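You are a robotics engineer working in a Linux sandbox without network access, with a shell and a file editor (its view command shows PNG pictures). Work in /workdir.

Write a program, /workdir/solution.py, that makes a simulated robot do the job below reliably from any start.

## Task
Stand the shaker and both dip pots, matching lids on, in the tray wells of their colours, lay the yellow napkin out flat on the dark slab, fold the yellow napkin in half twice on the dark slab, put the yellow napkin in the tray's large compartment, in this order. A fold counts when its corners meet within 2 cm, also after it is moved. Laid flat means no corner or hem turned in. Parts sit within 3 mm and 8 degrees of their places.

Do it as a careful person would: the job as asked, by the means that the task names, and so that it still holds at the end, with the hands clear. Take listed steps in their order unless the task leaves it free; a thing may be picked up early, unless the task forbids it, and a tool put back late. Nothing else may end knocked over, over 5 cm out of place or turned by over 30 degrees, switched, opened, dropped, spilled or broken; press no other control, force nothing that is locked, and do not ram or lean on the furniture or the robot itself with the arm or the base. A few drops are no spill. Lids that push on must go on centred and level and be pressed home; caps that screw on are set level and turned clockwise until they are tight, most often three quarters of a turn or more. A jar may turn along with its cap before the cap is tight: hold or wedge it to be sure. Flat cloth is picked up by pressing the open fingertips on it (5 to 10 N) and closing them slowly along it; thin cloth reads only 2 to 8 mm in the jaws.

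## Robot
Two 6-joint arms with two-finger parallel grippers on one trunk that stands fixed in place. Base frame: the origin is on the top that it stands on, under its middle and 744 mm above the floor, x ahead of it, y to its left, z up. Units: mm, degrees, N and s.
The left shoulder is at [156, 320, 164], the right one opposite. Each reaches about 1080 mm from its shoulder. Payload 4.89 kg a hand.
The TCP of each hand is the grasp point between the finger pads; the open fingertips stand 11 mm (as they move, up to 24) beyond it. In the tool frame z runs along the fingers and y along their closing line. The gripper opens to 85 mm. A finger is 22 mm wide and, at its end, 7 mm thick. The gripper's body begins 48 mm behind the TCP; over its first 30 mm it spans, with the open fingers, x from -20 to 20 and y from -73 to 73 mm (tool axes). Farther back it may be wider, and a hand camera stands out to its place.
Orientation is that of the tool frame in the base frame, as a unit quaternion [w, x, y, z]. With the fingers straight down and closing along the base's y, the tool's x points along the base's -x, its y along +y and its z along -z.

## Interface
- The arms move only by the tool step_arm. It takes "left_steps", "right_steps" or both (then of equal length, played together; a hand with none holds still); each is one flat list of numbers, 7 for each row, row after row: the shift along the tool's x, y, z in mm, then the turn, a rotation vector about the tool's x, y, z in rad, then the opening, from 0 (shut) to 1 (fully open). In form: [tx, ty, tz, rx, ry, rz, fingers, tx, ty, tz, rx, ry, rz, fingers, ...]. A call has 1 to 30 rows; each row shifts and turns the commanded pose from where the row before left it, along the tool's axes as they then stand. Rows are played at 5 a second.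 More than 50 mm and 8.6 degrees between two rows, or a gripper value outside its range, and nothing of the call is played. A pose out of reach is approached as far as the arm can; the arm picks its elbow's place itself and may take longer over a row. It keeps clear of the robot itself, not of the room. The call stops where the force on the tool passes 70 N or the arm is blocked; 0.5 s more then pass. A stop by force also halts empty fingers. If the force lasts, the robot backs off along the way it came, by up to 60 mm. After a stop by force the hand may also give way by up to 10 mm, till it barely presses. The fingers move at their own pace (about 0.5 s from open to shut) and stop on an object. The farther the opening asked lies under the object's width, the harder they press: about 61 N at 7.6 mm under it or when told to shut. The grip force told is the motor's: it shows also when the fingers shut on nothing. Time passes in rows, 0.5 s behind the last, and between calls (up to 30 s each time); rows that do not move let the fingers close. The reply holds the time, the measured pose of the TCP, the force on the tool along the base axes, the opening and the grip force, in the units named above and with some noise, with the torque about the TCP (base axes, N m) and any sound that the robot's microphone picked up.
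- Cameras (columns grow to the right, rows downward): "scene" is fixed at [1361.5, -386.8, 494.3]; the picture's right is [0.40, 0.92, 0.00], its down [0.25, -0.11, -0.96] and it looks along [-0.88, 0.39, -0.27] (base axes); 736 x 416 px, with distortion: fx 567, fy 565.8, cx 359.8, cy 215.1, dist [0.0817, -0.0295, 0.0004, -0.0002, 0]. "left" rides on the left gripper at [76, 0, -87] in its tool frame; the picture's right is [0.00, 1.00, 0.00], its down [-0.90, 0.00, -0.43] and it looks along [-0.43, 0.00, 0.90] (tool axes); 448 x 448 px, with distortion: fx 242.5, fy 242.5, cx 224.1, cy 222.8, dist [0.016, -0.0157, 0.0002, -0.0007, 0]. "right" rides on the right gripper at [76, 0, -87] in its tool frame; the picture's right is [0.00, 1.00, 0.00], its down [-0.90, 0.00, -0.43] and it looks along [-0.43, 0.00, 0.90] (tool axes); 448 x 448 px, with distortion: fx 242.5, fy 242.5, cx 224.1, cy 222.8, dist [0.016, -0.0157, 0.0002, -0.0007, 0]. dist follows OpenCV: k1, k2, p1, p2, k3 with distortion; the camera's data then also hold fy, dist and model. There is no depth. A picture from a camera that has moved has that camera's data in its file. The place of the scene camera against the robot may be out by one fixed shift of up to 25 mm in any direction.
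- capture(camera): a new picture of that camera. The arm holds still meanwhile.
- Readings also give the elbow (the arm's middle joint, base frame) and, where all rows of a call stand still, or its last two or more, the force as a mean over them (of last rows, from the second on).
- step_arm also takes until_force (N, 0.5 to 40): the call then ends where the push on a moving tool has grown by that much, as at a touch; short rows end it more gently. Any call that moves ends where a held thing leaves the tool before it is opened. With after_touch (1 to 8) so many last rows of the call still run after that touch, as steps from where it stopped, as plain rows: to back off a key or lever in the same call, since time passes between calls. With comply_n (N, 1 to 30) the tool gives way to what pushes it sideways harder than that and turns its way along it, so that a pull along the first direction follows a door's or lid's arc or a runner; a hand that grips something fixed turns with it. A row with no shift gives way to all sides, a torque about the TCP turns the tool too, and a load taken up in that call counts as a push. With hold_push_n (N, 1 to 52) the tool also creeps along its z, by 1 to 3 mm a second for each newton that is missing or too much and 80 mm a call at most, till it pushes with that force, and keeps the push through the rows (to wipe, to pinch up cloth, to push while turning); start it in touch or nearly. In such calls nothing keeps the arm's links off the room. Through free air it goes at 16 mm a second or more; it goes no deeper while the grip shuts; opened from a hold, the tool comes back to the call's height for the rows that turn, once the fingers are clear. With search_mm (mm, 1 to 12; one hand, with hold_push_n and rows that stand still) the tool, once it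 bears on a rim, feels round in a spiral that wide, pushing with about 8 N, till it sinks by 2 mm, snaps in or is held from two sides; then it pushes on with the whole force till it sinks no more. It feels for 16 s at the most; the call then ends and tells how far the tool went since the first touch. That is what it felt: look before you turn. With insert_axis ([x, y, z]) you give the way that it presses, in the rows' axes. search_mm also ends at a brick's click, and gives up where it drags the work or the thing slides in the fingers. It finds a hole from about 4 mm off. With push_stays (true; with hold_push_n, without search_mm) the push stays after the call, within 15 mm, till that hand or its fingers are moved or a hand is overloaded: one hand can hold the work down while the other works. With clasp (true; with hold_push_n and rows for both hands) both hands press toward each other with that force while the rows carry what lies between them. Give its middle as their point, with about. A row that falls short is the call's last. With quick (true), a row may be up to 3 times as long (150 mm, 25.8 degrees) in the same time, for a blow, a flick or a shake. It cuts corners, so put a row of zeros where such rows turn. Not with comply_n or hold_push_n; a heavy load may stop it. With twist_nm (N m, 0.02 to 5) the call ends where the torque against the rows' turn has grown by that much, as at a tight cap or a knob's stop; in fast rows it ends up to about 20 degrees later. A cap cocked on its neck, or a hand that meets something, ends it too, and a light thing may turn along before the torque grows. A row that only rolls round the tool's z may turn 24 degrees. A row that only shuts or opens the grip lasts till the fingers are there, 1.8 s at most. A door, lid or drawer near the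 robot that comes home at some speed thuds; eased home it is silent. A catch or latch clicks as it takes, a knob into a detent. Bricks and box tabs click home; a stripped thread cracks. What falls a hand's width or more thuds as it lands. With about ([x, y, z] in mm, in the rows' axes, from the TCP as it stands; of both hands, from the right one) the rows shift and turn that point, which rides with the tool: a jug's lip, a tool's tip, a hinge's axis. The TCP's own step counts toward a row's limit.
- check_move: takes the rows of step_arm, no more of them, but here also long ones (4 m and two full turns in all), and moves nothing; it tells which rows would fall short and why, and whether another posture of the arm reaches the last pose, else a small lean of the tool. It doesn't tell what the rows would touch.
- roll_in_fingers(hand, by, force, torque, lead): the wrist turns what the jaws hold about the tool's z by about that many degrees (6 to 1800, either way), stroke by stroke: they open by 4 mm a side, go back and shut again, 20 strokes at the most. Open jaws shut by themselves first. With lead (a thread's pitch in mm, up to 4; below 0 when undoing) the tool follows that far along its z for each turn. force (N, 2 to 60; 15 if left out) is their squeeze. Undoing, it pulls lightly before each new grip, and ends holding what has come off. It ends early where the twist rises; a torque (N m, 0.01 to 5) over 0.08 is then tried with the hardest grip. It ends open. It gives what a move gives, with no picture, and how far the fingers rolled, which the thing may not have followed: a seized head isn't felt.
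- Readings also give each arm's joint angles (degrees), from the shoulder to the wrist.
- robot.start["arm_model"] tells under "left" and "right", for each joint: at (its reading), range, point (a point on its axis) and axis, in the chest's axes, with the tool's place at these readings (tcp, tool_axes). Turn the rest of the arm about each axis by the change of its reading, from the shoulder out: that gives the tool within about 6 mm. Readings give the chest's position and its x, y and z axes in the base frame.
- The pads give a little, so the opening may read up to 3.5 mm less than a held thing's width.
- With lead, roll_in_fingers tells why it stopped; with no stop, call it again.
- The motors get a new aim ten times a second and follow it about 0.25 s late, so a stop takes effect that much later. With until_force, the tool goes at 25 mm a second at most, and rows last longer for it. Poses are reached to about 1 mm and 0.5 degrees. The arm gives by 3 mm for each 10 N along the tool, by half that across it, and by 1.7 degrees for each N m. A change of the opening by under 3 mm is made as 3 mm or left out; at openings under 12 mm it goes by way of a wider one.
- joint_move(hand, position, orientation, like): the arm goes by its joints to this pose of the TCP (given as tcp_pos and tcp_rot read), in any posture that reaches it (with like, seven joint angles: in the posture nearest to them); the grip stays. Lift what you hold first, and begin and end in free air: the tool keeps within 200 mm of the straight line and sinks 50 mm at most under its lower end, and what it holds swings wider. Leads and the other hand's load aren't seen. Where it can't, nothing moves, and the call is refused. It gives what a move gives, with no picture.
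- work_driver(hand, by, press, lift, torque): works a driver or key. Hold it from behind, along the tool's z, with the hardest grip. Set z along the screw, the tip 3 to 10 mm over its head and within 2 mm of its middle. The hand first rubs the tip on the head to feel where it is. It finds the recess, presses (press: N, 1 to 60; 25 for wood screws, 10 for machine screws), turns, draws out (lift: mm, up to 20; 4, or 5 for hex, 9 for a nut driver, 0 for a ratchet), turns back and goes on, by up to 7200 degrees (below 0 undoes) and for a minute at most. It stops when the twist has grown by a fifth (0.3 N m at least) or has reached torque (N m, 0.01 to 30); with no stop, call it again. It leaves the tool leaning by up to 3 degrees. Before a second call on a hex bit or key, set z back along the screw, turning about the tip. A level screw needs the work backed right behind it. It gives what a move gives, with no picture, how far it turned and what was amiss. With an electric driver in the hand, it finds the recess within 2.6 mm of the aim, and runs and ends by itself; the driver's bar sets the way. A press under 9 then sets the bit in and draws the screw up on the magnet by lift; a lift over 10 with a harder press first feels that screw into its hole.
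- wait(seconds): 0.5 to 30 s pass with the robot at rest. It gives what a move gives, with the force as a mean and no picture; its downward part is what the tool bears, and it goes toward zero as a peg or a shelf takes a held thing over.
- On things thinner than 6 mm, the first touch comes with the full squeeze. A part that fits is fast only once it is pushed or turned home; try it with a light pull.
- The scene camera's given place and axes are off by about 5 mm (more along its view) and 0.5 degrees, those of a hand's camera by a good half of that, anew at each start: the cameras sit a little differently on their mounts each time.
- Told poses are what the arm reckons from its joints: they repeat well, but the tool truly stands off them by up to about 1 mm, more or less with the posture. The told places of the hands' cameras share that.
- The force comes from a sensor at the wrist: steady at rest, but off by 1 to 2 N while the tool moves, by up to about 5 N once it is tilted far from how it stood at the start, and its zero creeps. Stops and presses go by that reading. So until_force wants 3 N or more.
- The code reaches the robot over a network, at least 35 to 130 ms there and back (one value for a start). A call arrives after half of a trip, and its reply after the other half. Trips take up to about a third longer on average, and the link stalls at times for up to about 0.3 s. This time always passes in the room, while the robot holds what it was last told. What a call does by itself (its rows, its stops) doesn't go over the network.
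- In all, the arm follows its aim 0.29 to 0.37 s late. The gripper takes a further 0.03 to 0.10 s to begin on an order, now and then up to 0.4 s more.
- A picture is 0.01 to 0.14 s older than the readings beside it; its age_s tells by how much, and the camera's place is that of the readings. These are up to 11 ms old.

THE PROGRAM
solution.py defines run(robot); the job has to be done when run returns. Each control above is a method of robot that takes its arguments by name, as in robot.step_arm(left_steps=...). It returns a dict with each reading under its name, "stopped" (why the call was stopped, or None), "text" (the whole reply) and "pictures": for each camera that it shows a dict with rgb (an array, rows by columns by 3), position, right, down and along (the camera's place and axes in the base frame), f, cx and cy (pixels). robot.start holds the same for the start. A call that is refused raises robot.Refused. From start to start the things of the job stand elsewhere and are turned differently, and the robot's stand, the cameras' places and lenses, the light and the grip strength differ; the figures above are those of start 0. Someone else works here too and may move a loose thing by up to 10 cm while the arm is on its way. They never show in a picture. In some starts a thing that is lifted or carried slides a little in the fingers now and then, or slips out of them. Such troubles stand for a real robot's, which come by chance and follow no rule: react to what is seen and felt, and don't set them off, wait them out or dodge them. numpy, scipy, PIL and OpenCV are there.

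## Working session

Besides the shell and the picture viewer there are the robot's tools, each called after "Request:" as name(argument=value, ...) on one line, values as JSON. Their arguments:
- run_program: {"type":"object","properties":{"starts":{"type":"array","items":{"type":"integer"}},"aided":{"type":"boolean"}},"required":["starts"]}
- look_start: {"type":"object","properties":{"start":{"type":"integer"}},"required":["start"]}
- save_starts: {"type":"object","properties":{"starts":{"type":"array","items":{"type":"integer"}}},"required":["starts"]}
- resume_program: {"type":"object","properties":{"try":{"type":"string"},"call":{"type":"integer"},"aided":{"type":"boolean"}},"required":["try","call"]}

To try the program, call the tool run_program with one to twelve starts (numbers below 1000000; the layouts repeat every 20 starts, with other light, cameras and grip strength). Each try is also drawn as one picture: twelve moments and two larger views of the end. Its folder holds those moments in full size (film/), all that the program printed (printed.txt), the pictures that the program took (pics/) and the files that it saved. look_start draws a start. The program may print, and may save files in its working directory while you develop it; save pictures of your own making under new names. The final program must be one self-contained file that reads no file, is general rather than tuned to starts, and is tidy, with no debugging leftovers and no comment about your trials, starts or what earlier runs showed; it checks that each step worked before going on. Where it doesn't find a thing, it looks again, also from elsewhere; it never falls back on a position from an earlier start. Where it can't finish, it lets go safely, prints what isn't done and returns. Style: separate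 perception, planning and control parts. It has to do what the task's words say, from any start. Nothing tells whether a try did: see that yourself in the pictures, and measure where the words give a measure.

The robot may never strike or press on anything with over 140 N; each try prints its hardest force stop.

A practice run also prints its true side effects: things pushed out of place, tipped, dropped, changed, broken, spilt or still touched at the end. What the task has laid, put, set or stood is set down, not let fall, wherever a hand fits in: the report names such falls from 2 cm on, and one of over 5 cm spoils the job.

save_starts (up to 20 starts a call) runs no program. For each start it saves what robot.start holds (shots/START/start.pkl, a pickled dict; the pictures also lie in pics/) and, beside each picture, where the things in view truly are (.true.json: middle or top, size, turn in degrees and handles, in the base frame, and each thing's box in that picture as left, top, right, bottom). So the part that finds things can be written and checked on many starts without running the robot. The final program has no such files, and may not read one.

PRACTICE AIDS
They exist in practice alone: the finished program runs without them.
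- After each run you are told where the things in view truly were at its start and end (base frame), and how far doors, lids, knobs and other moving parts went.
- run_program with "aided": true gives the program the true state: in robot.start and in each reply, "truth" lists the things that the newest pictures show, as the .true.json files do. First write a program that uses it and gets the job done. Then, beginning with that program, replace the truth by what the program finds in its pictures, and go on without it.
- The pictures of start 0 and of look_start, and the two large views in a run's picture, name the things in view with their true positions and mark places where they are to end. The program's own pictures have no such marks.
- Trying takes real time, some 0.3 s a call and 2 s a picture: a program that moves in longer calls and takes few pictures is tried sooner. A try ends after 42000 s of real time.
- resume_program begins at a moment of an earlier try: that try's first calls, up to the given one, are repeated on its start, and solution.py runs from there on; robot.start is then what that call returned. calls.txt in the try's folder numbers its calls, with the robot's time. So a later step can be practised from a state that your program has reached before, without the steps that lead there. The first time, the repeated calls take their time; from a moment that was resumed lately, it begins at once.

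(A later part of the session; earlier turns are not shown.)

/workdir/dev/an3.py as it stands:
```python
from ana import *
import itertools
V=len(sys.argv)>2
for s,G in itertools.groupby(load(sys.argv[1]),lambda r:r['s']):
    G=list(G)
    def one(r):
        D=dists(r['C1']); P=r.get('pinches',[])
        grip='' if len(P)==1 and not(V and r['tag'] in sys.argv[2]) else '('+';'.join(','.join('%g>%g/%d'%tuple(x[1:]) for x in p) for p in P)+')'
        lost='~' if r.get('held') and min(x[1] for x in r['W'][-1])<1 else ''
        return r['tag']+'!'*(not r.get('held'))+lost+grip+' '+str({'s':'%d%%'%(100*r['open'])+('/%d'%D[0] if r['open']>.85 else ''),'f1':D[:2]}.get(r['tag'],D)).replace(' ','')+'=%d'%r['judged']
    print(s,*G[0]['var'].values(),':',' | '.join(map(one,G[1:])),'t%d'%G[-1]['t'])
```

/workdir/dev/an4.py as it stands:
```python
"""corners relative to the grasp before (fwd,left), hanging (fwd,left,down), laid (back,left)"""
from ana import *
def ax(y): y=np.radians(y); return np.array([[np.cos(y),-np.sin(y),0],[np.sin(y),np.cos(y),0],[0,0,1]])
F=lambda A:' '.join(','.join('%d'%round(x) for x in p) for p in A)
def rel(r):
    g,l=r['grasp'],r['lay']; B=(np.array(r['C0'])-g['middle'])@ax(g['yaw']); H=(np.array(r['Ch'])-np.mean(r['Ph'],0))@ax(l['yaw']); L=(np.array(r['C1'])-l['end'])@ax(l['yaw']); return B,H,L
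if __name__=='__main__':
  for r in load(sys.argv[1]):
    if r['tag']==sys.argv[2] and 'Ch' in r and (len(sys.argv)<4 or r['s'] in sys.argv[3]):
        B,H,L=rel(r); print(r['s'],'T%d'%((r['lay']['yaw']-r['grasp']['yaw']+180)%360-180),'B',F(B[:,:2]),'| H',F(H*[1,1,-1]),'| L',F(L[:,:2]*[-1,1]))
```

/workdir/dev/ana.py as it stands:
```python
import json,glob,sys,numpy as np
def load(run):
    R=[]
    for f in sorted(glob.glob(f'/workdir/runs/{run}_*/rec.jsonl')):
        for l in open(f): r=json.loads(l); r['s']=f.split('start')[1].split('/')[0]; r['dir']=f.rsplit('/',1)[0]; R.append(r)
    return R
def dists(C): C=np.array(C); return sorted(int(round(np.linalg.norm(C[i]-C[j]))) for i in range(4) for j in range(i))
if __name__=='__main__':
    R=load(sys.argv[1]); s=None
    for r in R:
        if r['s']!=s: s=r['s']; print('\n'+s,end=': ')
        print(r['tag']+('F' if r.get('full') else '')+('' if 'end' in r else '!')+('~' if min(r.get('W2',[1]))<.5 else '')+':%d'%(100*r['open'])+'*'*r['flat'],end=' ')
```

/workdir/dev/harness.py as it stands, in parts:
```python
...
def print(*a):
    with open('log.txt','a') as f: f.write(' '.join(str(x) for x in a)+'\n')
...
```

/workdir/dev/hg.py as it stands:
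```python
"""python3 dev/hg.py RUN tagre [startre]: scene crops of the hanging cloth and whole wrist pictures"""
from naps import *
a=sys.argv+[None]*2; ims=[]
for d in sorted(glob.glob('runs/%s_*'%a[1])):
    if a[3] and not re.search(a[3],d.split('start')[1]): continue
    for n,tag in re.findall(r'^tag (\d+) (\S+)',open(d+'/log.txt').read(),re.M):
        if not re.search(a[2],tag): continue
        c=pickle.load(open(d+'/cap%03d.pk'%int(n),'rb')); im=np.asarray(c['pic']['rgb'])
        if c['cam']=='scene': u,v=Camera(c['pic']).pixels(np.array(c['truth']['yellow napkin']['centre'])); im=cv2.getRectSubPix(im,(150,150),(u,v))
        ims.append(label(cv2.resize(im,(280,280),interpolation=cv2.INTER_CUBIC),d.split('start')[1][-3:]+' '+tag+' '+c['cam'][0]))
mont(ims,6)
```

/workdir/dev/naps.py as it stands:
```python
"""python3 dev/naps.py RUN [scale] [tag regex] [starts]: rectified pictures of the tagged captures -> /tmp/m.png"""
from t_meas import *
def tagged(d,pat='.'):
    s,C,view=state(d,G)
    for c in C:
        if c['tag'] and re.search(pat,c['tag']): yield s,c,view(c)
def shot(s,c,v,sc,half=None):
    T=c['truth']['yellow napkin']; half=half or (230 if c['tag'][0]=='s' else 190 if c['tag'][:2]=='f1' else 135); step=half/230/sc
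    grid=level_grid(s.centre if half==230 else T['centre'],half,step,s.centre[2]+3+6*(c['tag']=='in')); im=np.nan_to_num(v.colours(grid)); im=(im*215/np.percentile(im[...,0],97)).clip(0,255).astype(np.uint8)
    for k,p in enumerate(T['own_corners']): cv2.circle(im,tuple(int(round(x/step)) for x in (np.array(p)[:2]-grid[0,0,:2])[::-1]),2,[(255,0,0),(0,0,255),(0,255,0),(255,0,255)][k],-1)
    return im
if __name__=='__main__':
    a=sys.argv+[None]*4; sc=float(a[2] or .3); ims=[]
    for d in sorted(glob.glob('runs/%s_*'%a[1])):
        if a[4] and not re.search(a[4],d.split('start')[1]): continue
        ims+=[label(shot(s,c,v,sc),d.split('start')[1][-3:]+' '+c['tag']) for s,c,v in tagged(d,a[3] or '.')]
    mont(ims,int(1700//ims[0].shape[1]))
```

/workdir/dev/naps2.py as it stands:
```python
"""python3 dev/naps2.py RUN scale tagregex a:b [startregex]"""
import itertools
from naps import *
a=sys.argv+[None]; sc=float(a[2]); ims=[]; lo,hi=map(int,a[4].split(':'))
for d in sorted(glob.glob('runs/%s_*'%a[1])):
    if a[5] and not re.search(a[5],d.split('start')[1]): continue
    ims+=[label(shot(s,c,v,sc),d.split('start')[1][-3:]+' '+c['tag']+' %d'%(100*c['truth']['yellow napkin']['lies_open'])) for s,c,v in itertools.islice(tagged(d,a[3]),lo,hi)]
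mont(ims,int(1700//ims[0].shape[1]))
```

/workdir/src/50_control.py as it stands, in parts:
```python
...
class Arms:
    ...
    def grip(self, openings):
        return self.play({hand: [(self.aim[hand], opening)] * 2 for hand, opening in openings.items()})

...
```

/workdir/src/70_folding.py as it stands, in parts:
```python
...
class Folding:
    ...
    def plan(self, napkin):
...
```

Request:
run_program(starts=[481,502,523,544,565,586,607,628,649,670,691,712], aided=true)

```text
start 481: the program ran to its end; ended at 460 s after 227 calls; force stops 0; side effects: none; picture: runs/030_start481/film.png
truly, at the start (base frame, mm): bamboo tasting tray middle [312.0, 471.0, 7.0], turned -170.0 degrees; salsa pot middle [359.0, -258.0, 18.0], turned -30.0 degrees; salsa pot lid middle [431.0, -149.0, 10.0], turned -138.0 degrees; guacamole pot middle [449.0, -337.0, 18.0], turned 132.0 degrees; guacamole pot lid middle [229.0, -128.0, 10.0], turned 9.0 degrees; pepper shaker middle [187.0, -247.0, 27.0], turned 53.0 degrees; yellow napkin middle [213.0, 129.0, 2.0], its own corners [[220.0, 231.0, -2.0], [353.0, 276.0, -3.0], [281.0, 181.0, 0.0], [160.0, -44.0, -3.0]], 43% lying open; dark slab top [284.0, 98.0, -3.0], turned -92.0 degrees; tray's large compartment top [304.0, 514.0, 3.0], turned -170.0 degrees
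truly, at the end (base frame, mm): bamboo tasting tray middle [312.0, 471.0, 7.0], turned -170.0 degrees; salsa pot middle [359.0, -258.0, 18.0], turned -30.0 degrees; salsa pot lid middle [431.0, -149.0, 10.0], turned -138.0 degrees; guacamole pot middle [449.0, -337.0, 18.0], turned 132.0 degrees; guacamole pot lid middle [229.0, -128.0, 10.0], turned 9.0 degrees; pepper shaker middle [187.0, -247.0, 27.0], turned 53.0 degrees; yellow napkin middle [293.0, 560.0, 20.0], its own corners [[188.0, 574.0, 10.0], [345.0, 482.0, 3.0], [339.0, 627.0, 3.0], [352.0, 592.0, 9.0]], 27% lying open; dark slab top [284.0, 98.0, -3.0], turned -92.0 degrees; tray's large compartment top [304.0, 514.0, 3.0], turned -170.0 degrees

start 502: the program ran to its end; ended at 482 s after 253 calls; force stops 0; side effects: none; picture: runs/030_start502/film.png
truly, at the start (base frame, mm): bamboo tasting tray middle [295.0, 448.0, 7.0], turned 180.0 degrees; salsa pot middle [378.0, -238.0, 18.0], turned -100.0 degrees; salsa pot lid middle [160.0, -249.0, 11.0], turned -72.0 degrees; guacamole pot middle [115.0, -133.0, 18.0], turned -111.0 degrees; guacamole pot lid middle [216.0, -370.0, 11.0], turned 45.0 degrees; pepper shaker middle [18.0, -190.0, 26.0], turned 72.0 degrees; yellow napkin middle [248.0, 85.0, 4.0], its own corners [[270.0, 184.0, -1.0], [409.0, 209.0, -1.0], [324.0, 126.0, 1.0], [172.0, -79.0, -1.0]], 43% lying open; dark slab top [269.0, 64.0, -2.0], turned -101.0 degrees; tray's large compartment top [296.0, 490.0, 4.0], turned 180.0 degrees
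truly, at the end (base frame, mm): bamboo tasting tray middle [295.0, 448.0, 7.0], turned 180.0 degrees; salsa pot middle [378.0, -238.0, 18.0], turned -100.0 degrees; salsa pot lid middle [160.0, -249.0, 11.0], turned -72.0 degrees; guacamole pot middle [115.0, -133.0, 18.0], turned -111.0 degrees; guacamole pot lid middle [216.0, -370.0, 11.0], turned 45.0 degrees; pepper shaker middle [18.0, -190.0, 26.0], turned 72.0 degrees; yellow napkin middle [288.0, 143.0, 4.0], its own corners [[269.0, -36.0, -1.0], [510.0, 170.0, 2.0], [281.0, 75.0, -1.0], [115.0, 172.0, -1.0]], 56% lying open; dark slab top [269.0, 64.0, -2.0], turned -101.0 degrees; tray's large compartment top [296.0, 490.0, 4.0], turned 180.0 degrees

start 523: the program ran to its end; ended at 340 s after 167 calls; force stops 0; side effects: none; picture: runs/030_start523/film.png
truly, at the start (base frame, mm): bamboo tasting tray middle [333.0, 426.0, 7.0], turned 80.0 degrees; salsa pot middle [157.0, -191.0, 18.0], turned -175.0 degrees; salsa pot lid middle [303.0, -176.0, 10.0], turned 78.0 degrees; guacamole pot middle [440.0, -232.0, 18.0], turned -1.0 degrees; guacamole pot lid middle [411.0, -432.0, 10.0], turned 34.0 degrees; pepper shaker middle [313.0, -323.0, 28.0], turned 124.0 degrees; yellow napkin middle [249.0, 75.0, 1.0], its own corners [[246.0, 177.0, -3.0], [375.0, 234.0, -4.0], [313.0, 133.0, -1.0], [217.0, -102.0, -3.0]], 44% lying open; dark slab top [300.0, 54.0, -4.0], turned -93.0 degrees; tray's large compartment top [380.0, 419.0, 2.0], turned 80.0 degrees
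truly, at the end (base frame, mm): bamboo tasting tray middle [333.0, 426.0, 7.0], turned 80.0 degrees; salsa pot middle [157.0, -191.0, 18.0], turned -175.0 degrees; salsa pot lid middle [303.0, -176.0, 10.0], turned 78.0 degrees; guacamole pot middle [440.0, -232.0, 18.0], turned -1.0 degrees; guacamole pot lid middle [411.0, -432.0, 10.0], turned 34.0 degrees; pepper shaker middle [313.0, -323.0, 28.0], turned 124.0 degrees; yellow napkin middle [382.0, 427.0, 5.0], its own corners [[318.0, 515.0, 6.0], [323.0, 512.0, 3.0], [323.0, 514.0, 4.0], [315.0, 517.0, 5.0]], 26% lying open; dark slab top [300.0, 54.0, -4.0], turned -93.0 degrees; tray's large compartment top [380.0, 419.0, 2.0], turned 80.0 degrees

start 544: the program ran to its end; ended at 340 s after 167 calls; force stops 0; side effects: none; picture: runs/030_start544/film.png
truly, at the start (base frame, mm): bamboo tasting tray middle [379.0, 457.0, 5.0], turned 152.0 degrees; salsa pot middle [67.0, -159.0, 17.0], turned -101.0 degrees; salsa pot lid middle [173.0, -348.0, 9.0], turned -137.0 degrees; guacamole pot middle [434.0, -200.0, 17.0], turned -57.0 degrees; guacamole pot lid middle [344.0, -374.0, 9.0], turned 150.0 degrees; pepper shaker middle [221.0, -188.0, 26.0], turned -128.0 degrees; yellow napkin middle [263.0, 79.0, 1.0], its own corners [[279.0, 180.0, -4.0], [415.0, 213.0, -4.0], [336.0, 127.0, -2.0], [199.0, -89.0, -4.0]], 43% lying open; dark slab top [307.0, 65.0, -5.0], turned -96.0 degrees; tray's large compartment top [400.0, 498.0, 1.0], turned 152.0 degrees
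truly, at the end (base frame, mm): bamboo tasting tray middle [379.0, 457.0, 5.0], turned 152.0 degrees; salsa pot middle [67.0, -159.0, 17.0], turned -101.0 degrees; salsa pot lid middle [173.0, -348.0, 9.0], turned -137.0 degrees; guacamole pot middle [434.0, -200.0, 17.0], turned -57.0 degrees; guacamole pot lid middle [344.0, -374.0, 9.0], turned 150.0 degrees; pepper shaker middle [221.0, -188.0, 26.0], turned -128.0 degrees; yellow napkin middle [349.0, 532.0, 15.0], its own corners [[199.0, 502.0, -4.0], [345.0, 616.0, 5.0], [382.0, 607.0, 2.0], [228.0, 597.0, -3.0]], 31% lying open; dark slab top [307.0, 65.0, -5.0], turned -96.0 degrees; tray's large compartment top [400.0, 498.0, 1.0], turned 152.0 degrees

start 565: the program ran to its end; ended at 223 s after 120 calls; force stops 0; side effects: none; picture: runs/030_start565/film.png
truly, at the start (base frame, mm): bamboo tasting tray middle [463.0, 421.0, 4.0], turned 165.0 degrees; salsa pot middle [7.0, -131.0, 16.0], turned -96.0 degrees; salsa pot lid middle [219.0, -428.0, 8.0], turned 159.0 degrees; guacamole pot middle [333.0, -335.0, 16.0], turned -44.0 degrees; guacamole pot lid middle [149.0, -209.0, 8.0], turned 102.0 degrees; pepper shaker middle [407.0, -252.0, 25.0], turned 47.0 degrees; yellow napkin middle [297.0, 36.0, -1.0], its own corners [[315.0, 137.0, -5.0], [452.0, 169.0, -6.0], [372.0, 81.0, -4.0], [227.0, -129.0, -5.0]], 43% lying open; dark slab top [318.0, 6.0, -6.0], turned -100.0 degrees; tray's large compartment top [475.0, 466.0, 0.0], turned 165.0 degrees
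truly, at the end (base frame, mm): bamboo tasting tray middle [463.0, 421.0, 4.0], turned 165.0 degrees; salsa pot middle [7.0, -131.0, 16.0], turned -96.0 degrees; salsa pot lid middle [219.0, -428.0, 8.0], turned 159.0 degrees; guacamole pot middle [333.0, -335.0, 16.0], turned -44.0 degrees; guacamole pot lid middle [149.0, -209.0, 8.0], turned 102.0 degrees; pepper shaker middle [407.0, -252.0, 25.0], turned 47.0 degrees; yellow napkin middle [333.0, 9.0, -6.0], its own corners [[178.0, -154.0, -6.0], [495.0, -151.0, -4.0], [490.0, 168.0, -6.0], [165.0, 164.0, -5.0]], 97% lying open; dark slab top [318.0, 6.0, -6.0], turned -100.0 degrees; tray's large compartment top [475.0, 466.0, 0.0], turned 165.0 degrees

start 586: the program ran to its end; ended at 349 s after 164 calls; force stops 0; side effects: none; picture: runs/030_start586/film.png
truly, at the start (base frame, mm): bamboo tasting tray middle [334.0, 441.0, -1.0], turned 90.0 degrees; salsa pot middle [436.0, -158.0, 10.0], turned 157.0 degrees; salsa pot lid middle [182.0, -325.0, 3.0], turned -112.0 degrees; guacamole pot middle [258.0, -238.0, 10.0], turned -60.0 degrees; guacamole pot lid middle [206.0, -137.0, 3.0], turned 31.0 degrees; pepper shaker middle [453.0, -391.0, 18.0], turned 62.0 degrees; yellow napkin middle [376.0, 109.0, -4.0], its own corners [[390.0, 211.0, -9.0], [526.0, 248.0, -9.0], [449.0, 157.0, -7.0], [314.0, -60.0, -8.0]], 43% lying open; dark slab top [340.0, 89.0, -10.0], turned -96.0 degrees; tray's large compartment top [375.0, 441.0, -4.0], turned 90.0 degrees
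truly, at the end (base frame, mm): bamboo tasting tray middle [334.0, 441.0, -1.0], turned 90.0 degrees; salsa pot middle [436.0, -158.0, 10.0], turned 157.0 degrees; salsa pot lid middle [182.0, -325.0, 3.0], turned -112.0 degrees; guacamole pot middle [258.0, -238.0, 10.0], turned -60.0 degrees; guacamole pot lid middle [206.0, -137.0, 3.0], turned 31.0 degrees; pepper shaker middle [453.0, -391.0, 18.0], turned 62.0 degrees; yellow napkin middle [381.0, 444.0, 1.0], its own corners [[470.0, 507.0, -3.0], [448.0, 523.0, 0.0], [446.0, 526.0, -2.0], [465.0, 515.0, -1.0]], 25% lying open; dark slab top [340.0, 89.0, -10.0], turned -96.0 degrees; tray's large compartment top [375.0, 441.0, -4.0], turned 90.0 degrees

start 607: the program ran to its end; ended at 341 s after 185 calls; force stops 0; side effects: none; picture: runs/030_start607/film.png
truly, at the start (base frame, mm): bamboo tasting tray middle [310.0, 314.0, 2.0], turned 177.0 degrees; salsa pot middle [309.0, -326.0, 13.0], turned 110.0 degrees; salsa pot lid middle [560.0, -299.0, 5.0], turned -119.0 degrees; guacamole pot middle [473.0, -299.0, 13.0], turned 88.0 degrees; guacamole pot lid middle [182.0, -310.0, 5.0], turned -81.0 degrees; pepper shaker middle [450.0, -438.0, 21.0], turned -66.0 degrees; yellow napkin middle [313.0, -41.0, -2.0], its own corners [[306.0, 61.0, -7.0], [433.0, 124.0, -7.0], [375.0, 20.0, -5.0], [283.0, -219.0, -6.0]], 44% lying open; dark slab top [324.0, -70.0, -8.0], turned -88.0 degrees; tray's large compartment top [313.0, 358.0, -2.0], turned 177.0 degrees
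truly, at the end (base frame, mm): bamboo tasting tray middle [310.0, 314.0, 2.0], turned 177.0 degrees; salsa pot middle [309.0, -326.0, 13.0], turned 110.0 degrees; salsa pot lid middle [560.0, -299.0, 5.0], turned -119.0 degrees; guacamole pot middle [473.0, -299.0, 13.0], turned 88.0 degrees; guacamole pot lid middle [182.0, -310.0, 5.0], turned -81.0 degrees; pepper shaker middle [450.0, -438.0, 21.0], turned -66.0 degrees; yellow napkin middle [322.0, 406.0, 16.0], its own corners [[389.0, 368.0, -2.0], [304.0, 409.0, -1.0], [370.0, 353.0, -2.0], [369.0, 465.0, 0.0]], 25% lying open; dark slab top [324.0, -70.0, -8.0], turned -88.0 degrees; tray's large compartment top [313.0, 358.0, -2.0], turned 177.0 degrees

start 628: the program ran to its end; ended at 572 s after 290 calls; force stops 0; side effects: none; picture: runs/030_start628/film.png
truly, at the start (base frame, mm): bamboo tasting tray middle [325.0, 463.0, 6.0], turned 74.0 degrees; salsa pot middle [343.0, -161.0, 17.0], turned 150.0 degrees; salsa pot lid middle [449.0, -137.0, 9.0], turned -31.0 degrees; guacamole pot middle [418.0, -297.0, 17.0], turned -87.0 degrees; guacamole pot lid middle [231.0, -295.0, 9.0], turned 124.0 degrees; pepper shaker middle [242.0, -121.0, 26.0], turned -90.0 degrees; yellow napkin middle [215.0, 146.0, 1.0], its own corners [[201.0, 247.0, -3.0], [324.0, 317.0, -4.0], [272.0, 211.0, -2.0], [199.0, -32.0, -3.0]], 43% lying open; dark slab top [298.0, 112.0, -4.0], turned -92.0 degrees; tray's large compartment top [368.0, 451.0, 2.0], turned 74.0 degrees
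truly, at the end (base frame, mm): bamboo tasting tray middle [325.0, 463.0, 6.0], turned 74.0 degrees; salsa pot middle [343.0, -161.0, 17.0], turned 150.0 degrees; salsa pot lid middle [449.0, -137.0, 9.0], turned -31.0 degrees; guacamole pot middle [418.0, -297.0, 17.0], turned -87.0 degrees; guacamole pot lid middle [231.0, -295.0, 9.0], turned 124.0 degrees; pepper shaker middle [242.0, -121.0, 26.0], turned -90.0 degrees; yellow napkin middle [304.0, 124.0, -2.0], its own corners [[234.0, 210.0, -4.0], [231.0, 205.0, -4.0], [231.0, 196.0, -4.0], [252.0, 192.0, 10.0]], 25% lying open; dark slab top [298.0, 112.0, -4.0], turned -92.0 degrees; tray's large compartment top [368.0, 451.0, 2.0], turned 74.0 degrees

start 649: the program ran to its end; ended at 356 s after 176 calls; force stops 0; side effects: none; picture: runs/030_start649/film.png
truly, at the start (base frame, mm): bamboo tasting tray middle [323.0, 432.0, 1.0], turned -102.0 degrees; salsa pot middle [409.0, -265.0, 12.0], turned -143.0 degrees; salsa pot lid middle [322.0, -407.0, 4.0], turned 134.0 degrees; guacamole pot middle [431.0, -389.0, 12.0], turned 157.0 degrees; guacamole pot lid middle [156.0, -314.0, 4.0], turned 41.0 degrees; pepper shaker middle [313.0, -288.0, 21.0], turned 127.0 degrees; yellow napkin middle [323.0, 13.0, -4.0], its own corners [[328.0, 116.0, -9.0], [461.0, 163.0, -9.0], [391.0, 68.0, -7.0], [277.0, -161.0, -8.0]], 43% lying open; dark slab top [313.0, 25.0, -10.0], turned -96.0 degrees; tray's large compartment top [278.0, 441.0, -3.0], turned -102.0 degrees
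truly, at the end (base frame, mm): bamboo tasting tray middle [323.0, 432.0, 1.0], turned -102.0 degrees; salsa pot middle [409.0, -265.0, 12.0], turned -143.0 degrees; salsa pot lid middle [322.0, -407.0, 4.0], turned 134.0 degrees; guacamole pot middle [431.0, -389.0, 12.0], turned 157.0 degrees; guacamole pot lid middle [156.0, -314.0, 4.0], turned 41.0 degrees; pepper shaker middle [313.0, -288.0, 21.0], turned 127.0 degrees; yellow napkin middle [268.0, 488.0, 9.0], its own corners [[365.0, 538.0, -3.0], [343.0, 516.0, -1.0], [321.0, 611.0, -9.0], [200.0, 536.0, -3.0]], 32% lying open; dark slab top [313.0, 25.0, -10.0], turned -96.0 degrees; tray's large compartment top [278.0, 441.0, -3.0], turned -102.0 degrees

start 670: the program ran to its end; ended at 337 s after 173 calls; force stops 0; side effects: none; picture: runs/030_start670/film.png
truly, at the start (base frame, mm): bamboo tasting tray middle [306.0, 363.0, 6.0], turned -110.0 degrees; salsa pot middle [396.0, -259.0, 17.0], turned 119.0 degrees; salsa pot lid middle [184.0, -294.0, 10.0], turned 80.0 degrees; guacamole pot middle [274.0, -501.0, 17.0], turned -17.0 degrees; guacamole pot lid middle [94.0, -301.0, 10.0], turned 21.0 degrees; pepper shaker middle [197.0, -217.0, 25.0], turned -144.0 degrees; yellow napkin middle [241.0, 12.0, 2.0], its own corners [[254.0, 113.0, -2.0], [391.0, 150.0, -3.0], [313.0, 59.0, 0.0], [179.0, -157.0, -2.0]], 43% lying open; dark slab top [268.0, 3.0, -3.0], turned -99.0 degrees; tray's large compartment top [266.0, 377.0, 3.0], turned -110.0 degrees
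truly, at the end (base frame, mm): bamboo tasting tray middle [306.0, 363.0, 6.0], turned -110.0 degrees; salsa pot middle [396.0, -259.0, 17.0], turned 119.0 degrees; salsa pot lid middle [184.0, -294.0, 10.0], turned 80.0 degrees; guacamole pot middle [274.0, -501.0, 17.0], turned -17.0 degrees; guacamole pot lid middle [94.0, -301.0, 10.0], turned 21.0 degrees; pepper shaker middle [197.0, -217.0, 25.0], turned -144.0 degrees; yellow napkin middle [261.0, 388.0, 8.0], its own corners [[219.0, 488.0, 6.0], [220.0, 484.0, 7.0], [204.0, 479.0, 4.0], [209.0, 480.0, 6.0]], 26% lying open; dark slab top [268.0, 3.0, -3.0], turned -99.0 degrees; tray's large compartment top [266.0, 377.0, 3.0], turned -110.0 degrees

start 691: the program ran to its end; ended at 330 s after 164 calls; force stops 0; side effects: none; picture: runs/030_start691/film.png
truly, at the start (base frame, mm): bamboo tasting tray middle [334.0, 465.0, 5.0], turned 174.0 degrees; salsa pot middle [438.0, -195.0, 16.0], turned 172.0 degrees; salsa pot lid middle [189.0, -321.0, 9.0], turned 140.0 degrees; guacamole pot middle [287.0, -283.0, 16.0], turned 73.0 degrees; guacamole pot lid middle [249.0, -433.0, 9.0], turned 157.0 degrees; pepper shaker middle [76.0, -198.0, 25.0], turned 138.0 degrees; yellow napkin middle [251.0, 64.0, 1.0], its own corners [[278.0, 162.0, -3.0], [419.0, 180.0, -4.0], [329.0, 101.0, -2.0], [168.0, -95.0, -3.0]], 43% lying open; dark slab top [282.0, 66.0, -5.0], turned -95.0 degrees; tray's large compartment top [339.0, 507.0, 1.0], turned 174.0 degrees
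truly, at the end (base frame, mm): bamboo tasting tray middle [334.0, 465.0, 5.0], turned 174.0 degrees; salsa pot middle [438.0, -195.0, 16.0], turned 172.0 degrees; salsa pot lid middle [189.0, -321.0, 9.0], turned 140.0 degrees; guacamole pot middle [287.0, -283.0, 16.0], turned 73.0 degrees; guacamole pot lid middle [249.0, -433.0, 9.0], turned 157.0 degrees; pepper shaker middle [76.0, -198.0, 25.0], turned 138.0 degrees; yellow napkin middle [325.0, 507.0, 5.0], its own corners [[239.0, 586.0, 3.0], [240.0, 588.0, 2.0], [265.0, 569.0, 4.0], [252.0, 545.0, 4.0]], 26% lying open; dark slab top [282.0, 66.0, -5.0], turned -95.0 degrees; tray's large compartment top [339.0, 507.0, 1.0], turned 174.0 degrees

start 712: the program ran to its end; ended at 352 s after 171 calls; force stops 0; side effects: none; picture: runs/030_start712/film.png
truly, at the start (base frame, mm): bamboo tasting tray middle [336.0, 546.0, 2.0], turned -148.0 degrees; salsa pot middle [465.0, -173.0, 13.0], turned 68.0 degrees; salsa pot lid middle [124.0, -119.0, 6.0], turned 42.0 degrees; guacamole pot middle [268.0, -163.0, 13.0], turned -88.0 degrees; guacamole pot lid middle [370.0, -119.0, 6.0], turned 81.0 degrees; pepper shaker middle [114.0, -239.0, 22.0], turned 132.0 degrees; yellow napkin middle [297.0, 162.0, -2.0], its own corners [[301.0, 264.0, -6.0], [434.0, 312.0, -7.0], [365.0, 216.0, -5.0], [252.0, -12.0, -6.0]], 44% lying open; dark slab top [312.0, 144.0, -8.0], turned -92.0 degrees; tray's large compartment top [312.0, 583.0, -2.0], turned -148.0 degrees
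truly, at the end (base frame, mm): bamboo tasting tray middle [336.0, 546.0, 2.0], turned -148.0 degrees; salsa pot middle [465.0, -173.0, 13.0], turned 68.0 degrees; salsa pot lid middle [124.0, -119.0, 6.0], turned 42.0 degrees; guacamole pot middle [268.0, -163.0, 13.0], turned -88.0 degrees; guacamole pot lid middle [370.0, -119.0, 6.0], turned 81.0 degrees; pepper shaker middle [114.0, -239.0, 22.0], turned 132.0 degrees; yellow napkin middle [321.0, 579.0, 1.0], its own corners [[427.0, 569.0, 10.0], [419.0, 557.0, -1.0], [428.0, 559.0, -1.0], [430.0, 560.0, 0.0]], 26% lying open; dark slab top [312.0, 144.0, -8.0], turned -92.0 degrees; tray's large compartment top [312.0, 583.0, -2.0], turned -148.0 degrees
```

```bash
cd /workdir/dev; python3 an3.py 030 f2in | cut -c1-280; grep -h -E "BRINK|^napkin|check" ../runs/030_*/log.txt | cut -c1-170 | uniq -c | head -20; cd ..; python3 dev/naps2.py 030 0.42 'f1|f2|in' 0:3
```

```text
481 90 [0.9, 1.0] 20 0 : s 63%=0 | s 94%/302=1 | f1 [5,7]=2 | f2(2>2.4/8,2>1.9/19) [4,6,7,7,13,13]=3 | in!(0>0/72;0>0/72;0>1.6/0) [6,7,8,8,14,15]=3 | in~(0>1.9/1) [38,110,145,160,165,182]=0 t460
502 90 [0.9, 1.0] 27 0 : s 66%=0 | s 76%=0 | s 95%/309=0 | s~ 39%=0 | s 44%=0 | s~ 55%=0 | s 56%=0 | s 56%=0 t481
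523 0 [0.9, 1.0] 20 15 : s 66%=0 | s 95%/308=1 | f1 [6,8]=2 | f2(2>2/14,0>2/74) [6,6,7,11,12,14]=3 | in(2>3.5/13) [2,4,5,7,9,10]=4 t339
544 90 [0.9, 1.0] 27 15 : s 66%=0 | s 96%/314=1 | f1 [3,7]=2 | f2(2>2.5/9,2>2/84) [2,3,4,12,12,14]=3 | in(2>2/14) [38,99,119,154,185,211]=0 t340
565 90 [0.95, 1.3] 20 0 : s 67%=0 | s 97%/317=1 | f1!() [317,318]=1 | f1!() [317,318]=1 | f1!() [317,318]=1 | f1!() [317,318]=1 | f1!() [317,318]=1 | f1!() [317,318]=1 t222
586 0 [0.95, 1.3] 27 0 : s 66%=0 | s 95%/304=1 | f1 [5,11]=2 | f2(2>2.9/35,2>2.2/39) [7,9,16,23,24,31]=3 | in(2>2.2/33) [4,10,19,22,27,31]=4 t348
607 90 [0.95, 1.3] 20 15 : s 68%=0 | s 96%/315=1 | f1 [6,11]=2 | f2(2>2.3/7,0>2/36) [5,13,15,26,28,30]=3 | in(2>4.3/13;2>2/13) [24,86,87,94,99,112]=0 t341
628 90 [0.95, 1.3] 27 15 : s 43%=0 | s 64%=0 | s 95%/313=0 | s 96%/310=1 | f1 [9,9]=2 | f2(2>2.7/6,2>9.1/31) [5,9,14,27,29,30]=3 | in!(0>0/33;0>0/0;0>0/33) [5,9,13,26,28,28]=3 | in!(0>0/0;0>0/33;0>0/0) [6,9,14,26,28,29]=3 t572
649 0 [0.8, 1.6] 20 0 : s 68%=0 | s 95%/313=1 | f1 [5,7]=2 | f2(2>2.5/5,0>2.5/3) [4,5,5,6,6,8]=3 | in(0>2.2/3) [31,85,98,142,144,165]=0 t356
670 90 [0.8, 1.6] 27 0 : s 67%=0 | s 94%/310=1 | f1 [2,3]=2 | f2(2>2.3/11,2>2/62) [4,4,8,10,11,14]=3 | in(2>2.3/81) [4,5,12,13,17,18]=4 t336
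691 90 [0.8, 1.6] 20 15 : s 65%=0 | s 97%/309=1 | f1 [4,12]=2 | f2~(2>1.9/33,2>1.9/33) [3,5,177,178,178,180]=3 | in(2>2.4/13) [2,27,31,31,43,45]=4 t330
712 0 [0.8, 1.6] 27 15 : s 64%=0 | s 96%/312=1 | f1 [6,9]=2 | f2(2>2.4/9,2>2/32) [5,12,13,17,17,18]=3 | in(2>2.4/70) [2,9,11,14,15,18]=4 t352
      1 BRINK 232.4624480988019 247.96955151658827 [ 0.5  0.7 -0.1]
      1 BRINK 233.17458757104683 246.77685498392947 [0.4 0.3 0.5]
      6 napkin: the arms don't reach it
      1 BRINK 232.9392737971303 248.65515830365047 [ 0.8 -0.9 -0.4]
      1    check left hand would fall short: row 19 (row 19: the arm would meet the robot's body; short by 15.0 mm and 0.0 degrees; another posture of the arm reaches the last po
      1    check left hand would fall short: row 10, 11, 12, 13, 14, 15, 16, 17 (row 10: the arm would meet the robot's body; short by 66.0 mm and 5.0 degrees; another posture of
      1    check left hand would fall short: row 14, 15 (row 14: the arm would meet the robot's body; short by 4.0 mm and 0.0 degrees; another posture of the arm reaches the last
      1    check left hand would fall short: row 14, 15 (row 14: the arm would meet the robot's body; short by 5.0 mm and 0.0 degrees; another posture of the arm reaches the last
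```

View /tmp/m.png

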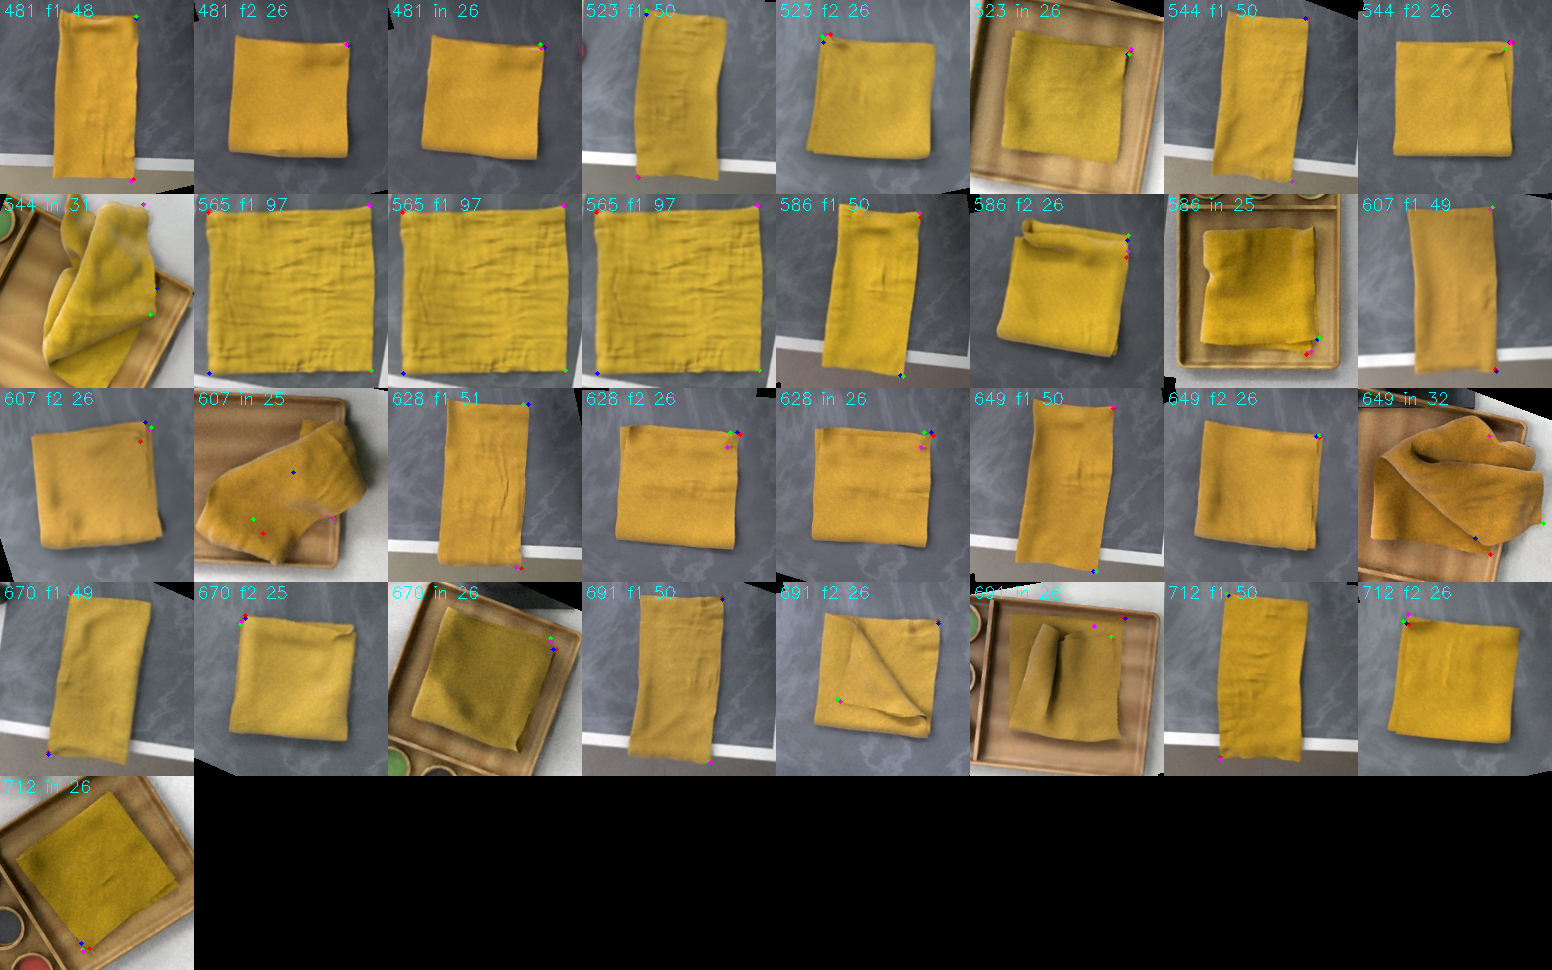

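```bash
cd /workdir
cd dev; cat > an5.py <<'E'
"""fold 2: corners (ahead, left) from the grasp; fixed corners' shift; flap minus fixed corner, held and released"""
from an4 import *
for r in load(sys.argv[1]):
    if r['tag']=='f2' and 'Cd' in r:
        g=r['grasp']; A=ax(g['yaw']); B,R,D,L=[(np.array(r[k])-g['middle'])@A for k in('C0','Cr','Cd','C1')]; o=np.argsort(B[:,0]); m,f=o[:2],o[2:]
        print(r['s'],r['lean'],[h[2] for h in r['holds'].values()],'T%d'%((r['lay']['yaw']-g['yaw']+180)%360-180),'h%d'%g['half'],'B',F(B[m]),'R',F(R[m]),'| fix',F([(D-B)[f].mean(0)[:2],(L-D)[f].mean(0)[:2]]),'| held',F(D[m]-D[f].mean(0)),'| laid',F(L[m]-L[f].mean(0)),'W',[w[1] for w in r['W'][-1]])
E
python3 an5.py 030; cd ..; grep -B3 BRINK runs/030_start481/log.txt | cut -c1-200; grep -B5 -A8 -m1 "wr2" runs/030_start691/log.txt | grep step | cut -c1-230; python3 dev/hg.py 030 'w[rd]2' '586|607|628|691|649|481'
```

```text
481 [-40, 25] [-30, 15] T0 h60 B -23,-72,-2 -18,-76,2 R -12,-68,27 -11,-71,27 | fix 9,-2 -1,-2 | held -15,4,29 -16,1,26 | laid 1,1,13 1,-1,6 W [2.4, 1.9]
523 [-40, 40] [-30, 0] T0 h64 B -22,67,-7 -20,68,-1 R -10,53,28 -11,59,30 | fix -1,0 2,1 | held -4,-17,30 -4,-11,30 | laid 7,-10,2 7,-4,2 W [2.3, 2.0]
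544 [-40, 25] [-30, 0] T1 h61 B -22,-74,-5 -21,-72,-12 R -17,-70,32 -10,-64,24 | fix 6,-1 1,1 | held -22,4,34 -26,10,26 | laid -1,1,1 -9,7,6 W [2.5, 2.0]
586 [-40, 25] [-30, 15] T0 h62 B -28,-75,1 -27,-69,0 R -22,-60,40 -18,-60,36 | fix -8,3 0,-1 | held -1,11,44 -3,11,40 | laid 27,1,-1 20,3,0 W [2.9, 2.2]
607 [-40, 40] [0, -30] T0 h64 B -20,-71,-1 -16,-69,-11 R -12,-68,30 8,-65,4 | fix 4,0 0,0 | held -6,9,30 -27,12,8 | laid 9,7,8 -16,14,18 W [2.3, 2.0]
628 [-40, 25] [-30, 15] T-2 h61 B -21,-78,-11 -20,-69,-11 R -6,-70,26 2,-57,2 | fix 2,-1 0,0 | held -21,-4,29 -31,14,8 | laid -2,-10,0 -22,9,14 W [2.3, 2.3]
649 [-40, 40] [-30, 0] T-1 h63 B -23,-65,8 -23,-72,7 R -15,-61,27 -15,-69,28 | fix -2,-3 2,0 | held -7,12,30 -7,4,30 | laid -1,6,3 2,2,2 W [2.5, 2.5]
670 [-40, 25] [-15, -15] T0 h60 B -28,72,6 -25,72,7 R -13,74,29 -14,75,30 | fix -2,1 -1,0 | held -10,-7,32 -9,-6,30 | laid 7,-5,4 11,-4,2 W [2.3, 2.0]
691 [-40, 25] [-30, 0] T0 h63 B -14,-75,-1 -12,-73,-13 R -6,-73,18 -5,-72,16 | fix -2,-1 0,0 | held -123,127,4 -121,132,2 | laid -123,127,4 -121,132,2 W [1.9, 0.0]
712 [-40, 25] [-30, 15] T0 h64 B -26,69,-2 -23,69,-10 R -15,62,34 6,65,8 | fix -1,-1 1,0 | held -12,-10,36 -25,-6,8 | laid 11,-5,2 -2,-6,16 W [2.4, 2.0]
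  #37 t63.6 wait L [377.3, 356.3, 181.7] F[0.5, 0.0, 0.7] w85.2 g0 R [563.7, -60.4, 8.1] F[0.6, 0.4, 0.0] w0.0 g72  
  #38 t68.5 step R [526.7, -59.3, 8.1] F[1.3, -0.1, -0.2] w0.0 g72 stopped in row 21 (right hand): the force on the tool changed by as much as was asked; the commanded pose now  
  #39 t69.7 wait L [377.3, 356.2, 181.7] F[0.7, 0.0, 1.0] w85.2 g0 R [526.7, -59.3, 8.1] F[0.5, 0.7, -0.1] w0.0 g72  
BRINK 232.4624480988019 247.96955151658827 [ 0.5  0.7 -0.1]
  #119 t252.0 step L [542.8, 133.7, 154.3] F[-0.5, 0.4, 0.0] w85.2 g0  
  #121 t254.9 step L [510.1, 122.0, 13.7] F[0.1, 0.9, 0.2] w75.1 g0 R [497.5, -2.6, 15.2] F[-0.7, -1.1, -1.6] w75.1 g0  
  #122 t257.4 step L [536.8, 119.6, 24.1] F[-0.5, 0.8, 0.6] w9.2 g0 R [522.2, -10.0, 26.6] F[-0.5, -0.6, -1.6] w8.8 g0  
  #123 t259.4 step L [536.8, 119.6, 23.9] F[-0.6, 0.9, 0.5] w1.9 g34 R [522.2, -10.0, 26.6] F[-0.6, -0.5, -1.5] w1.9 g33  
  #126 t262.1 step L [473.8, 124.3, 104.8] F[0.1, 0.9, -0.6] w7.6 g0 R [462.3, -4.5, 107.1] F[-0.9, -0.7, -0.9] w1.9 g34 stopped in row 10 (left hand): the held thing left the tool; the commanded pose is now the measured one 
  #127 t268.8 step L [218.4, 144.5, 28.4] F[-0.2, 0.2, -0.4] w1.2 g0 R [210.7, 17.3, 30.4] F[0.2, -0.5, 0.2] w1.9 g34  
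  #128 t269.9 step L [218.4, 144.5, 28.3] F[-0.3, 0.1, -0.5] w0.0 g65  
```

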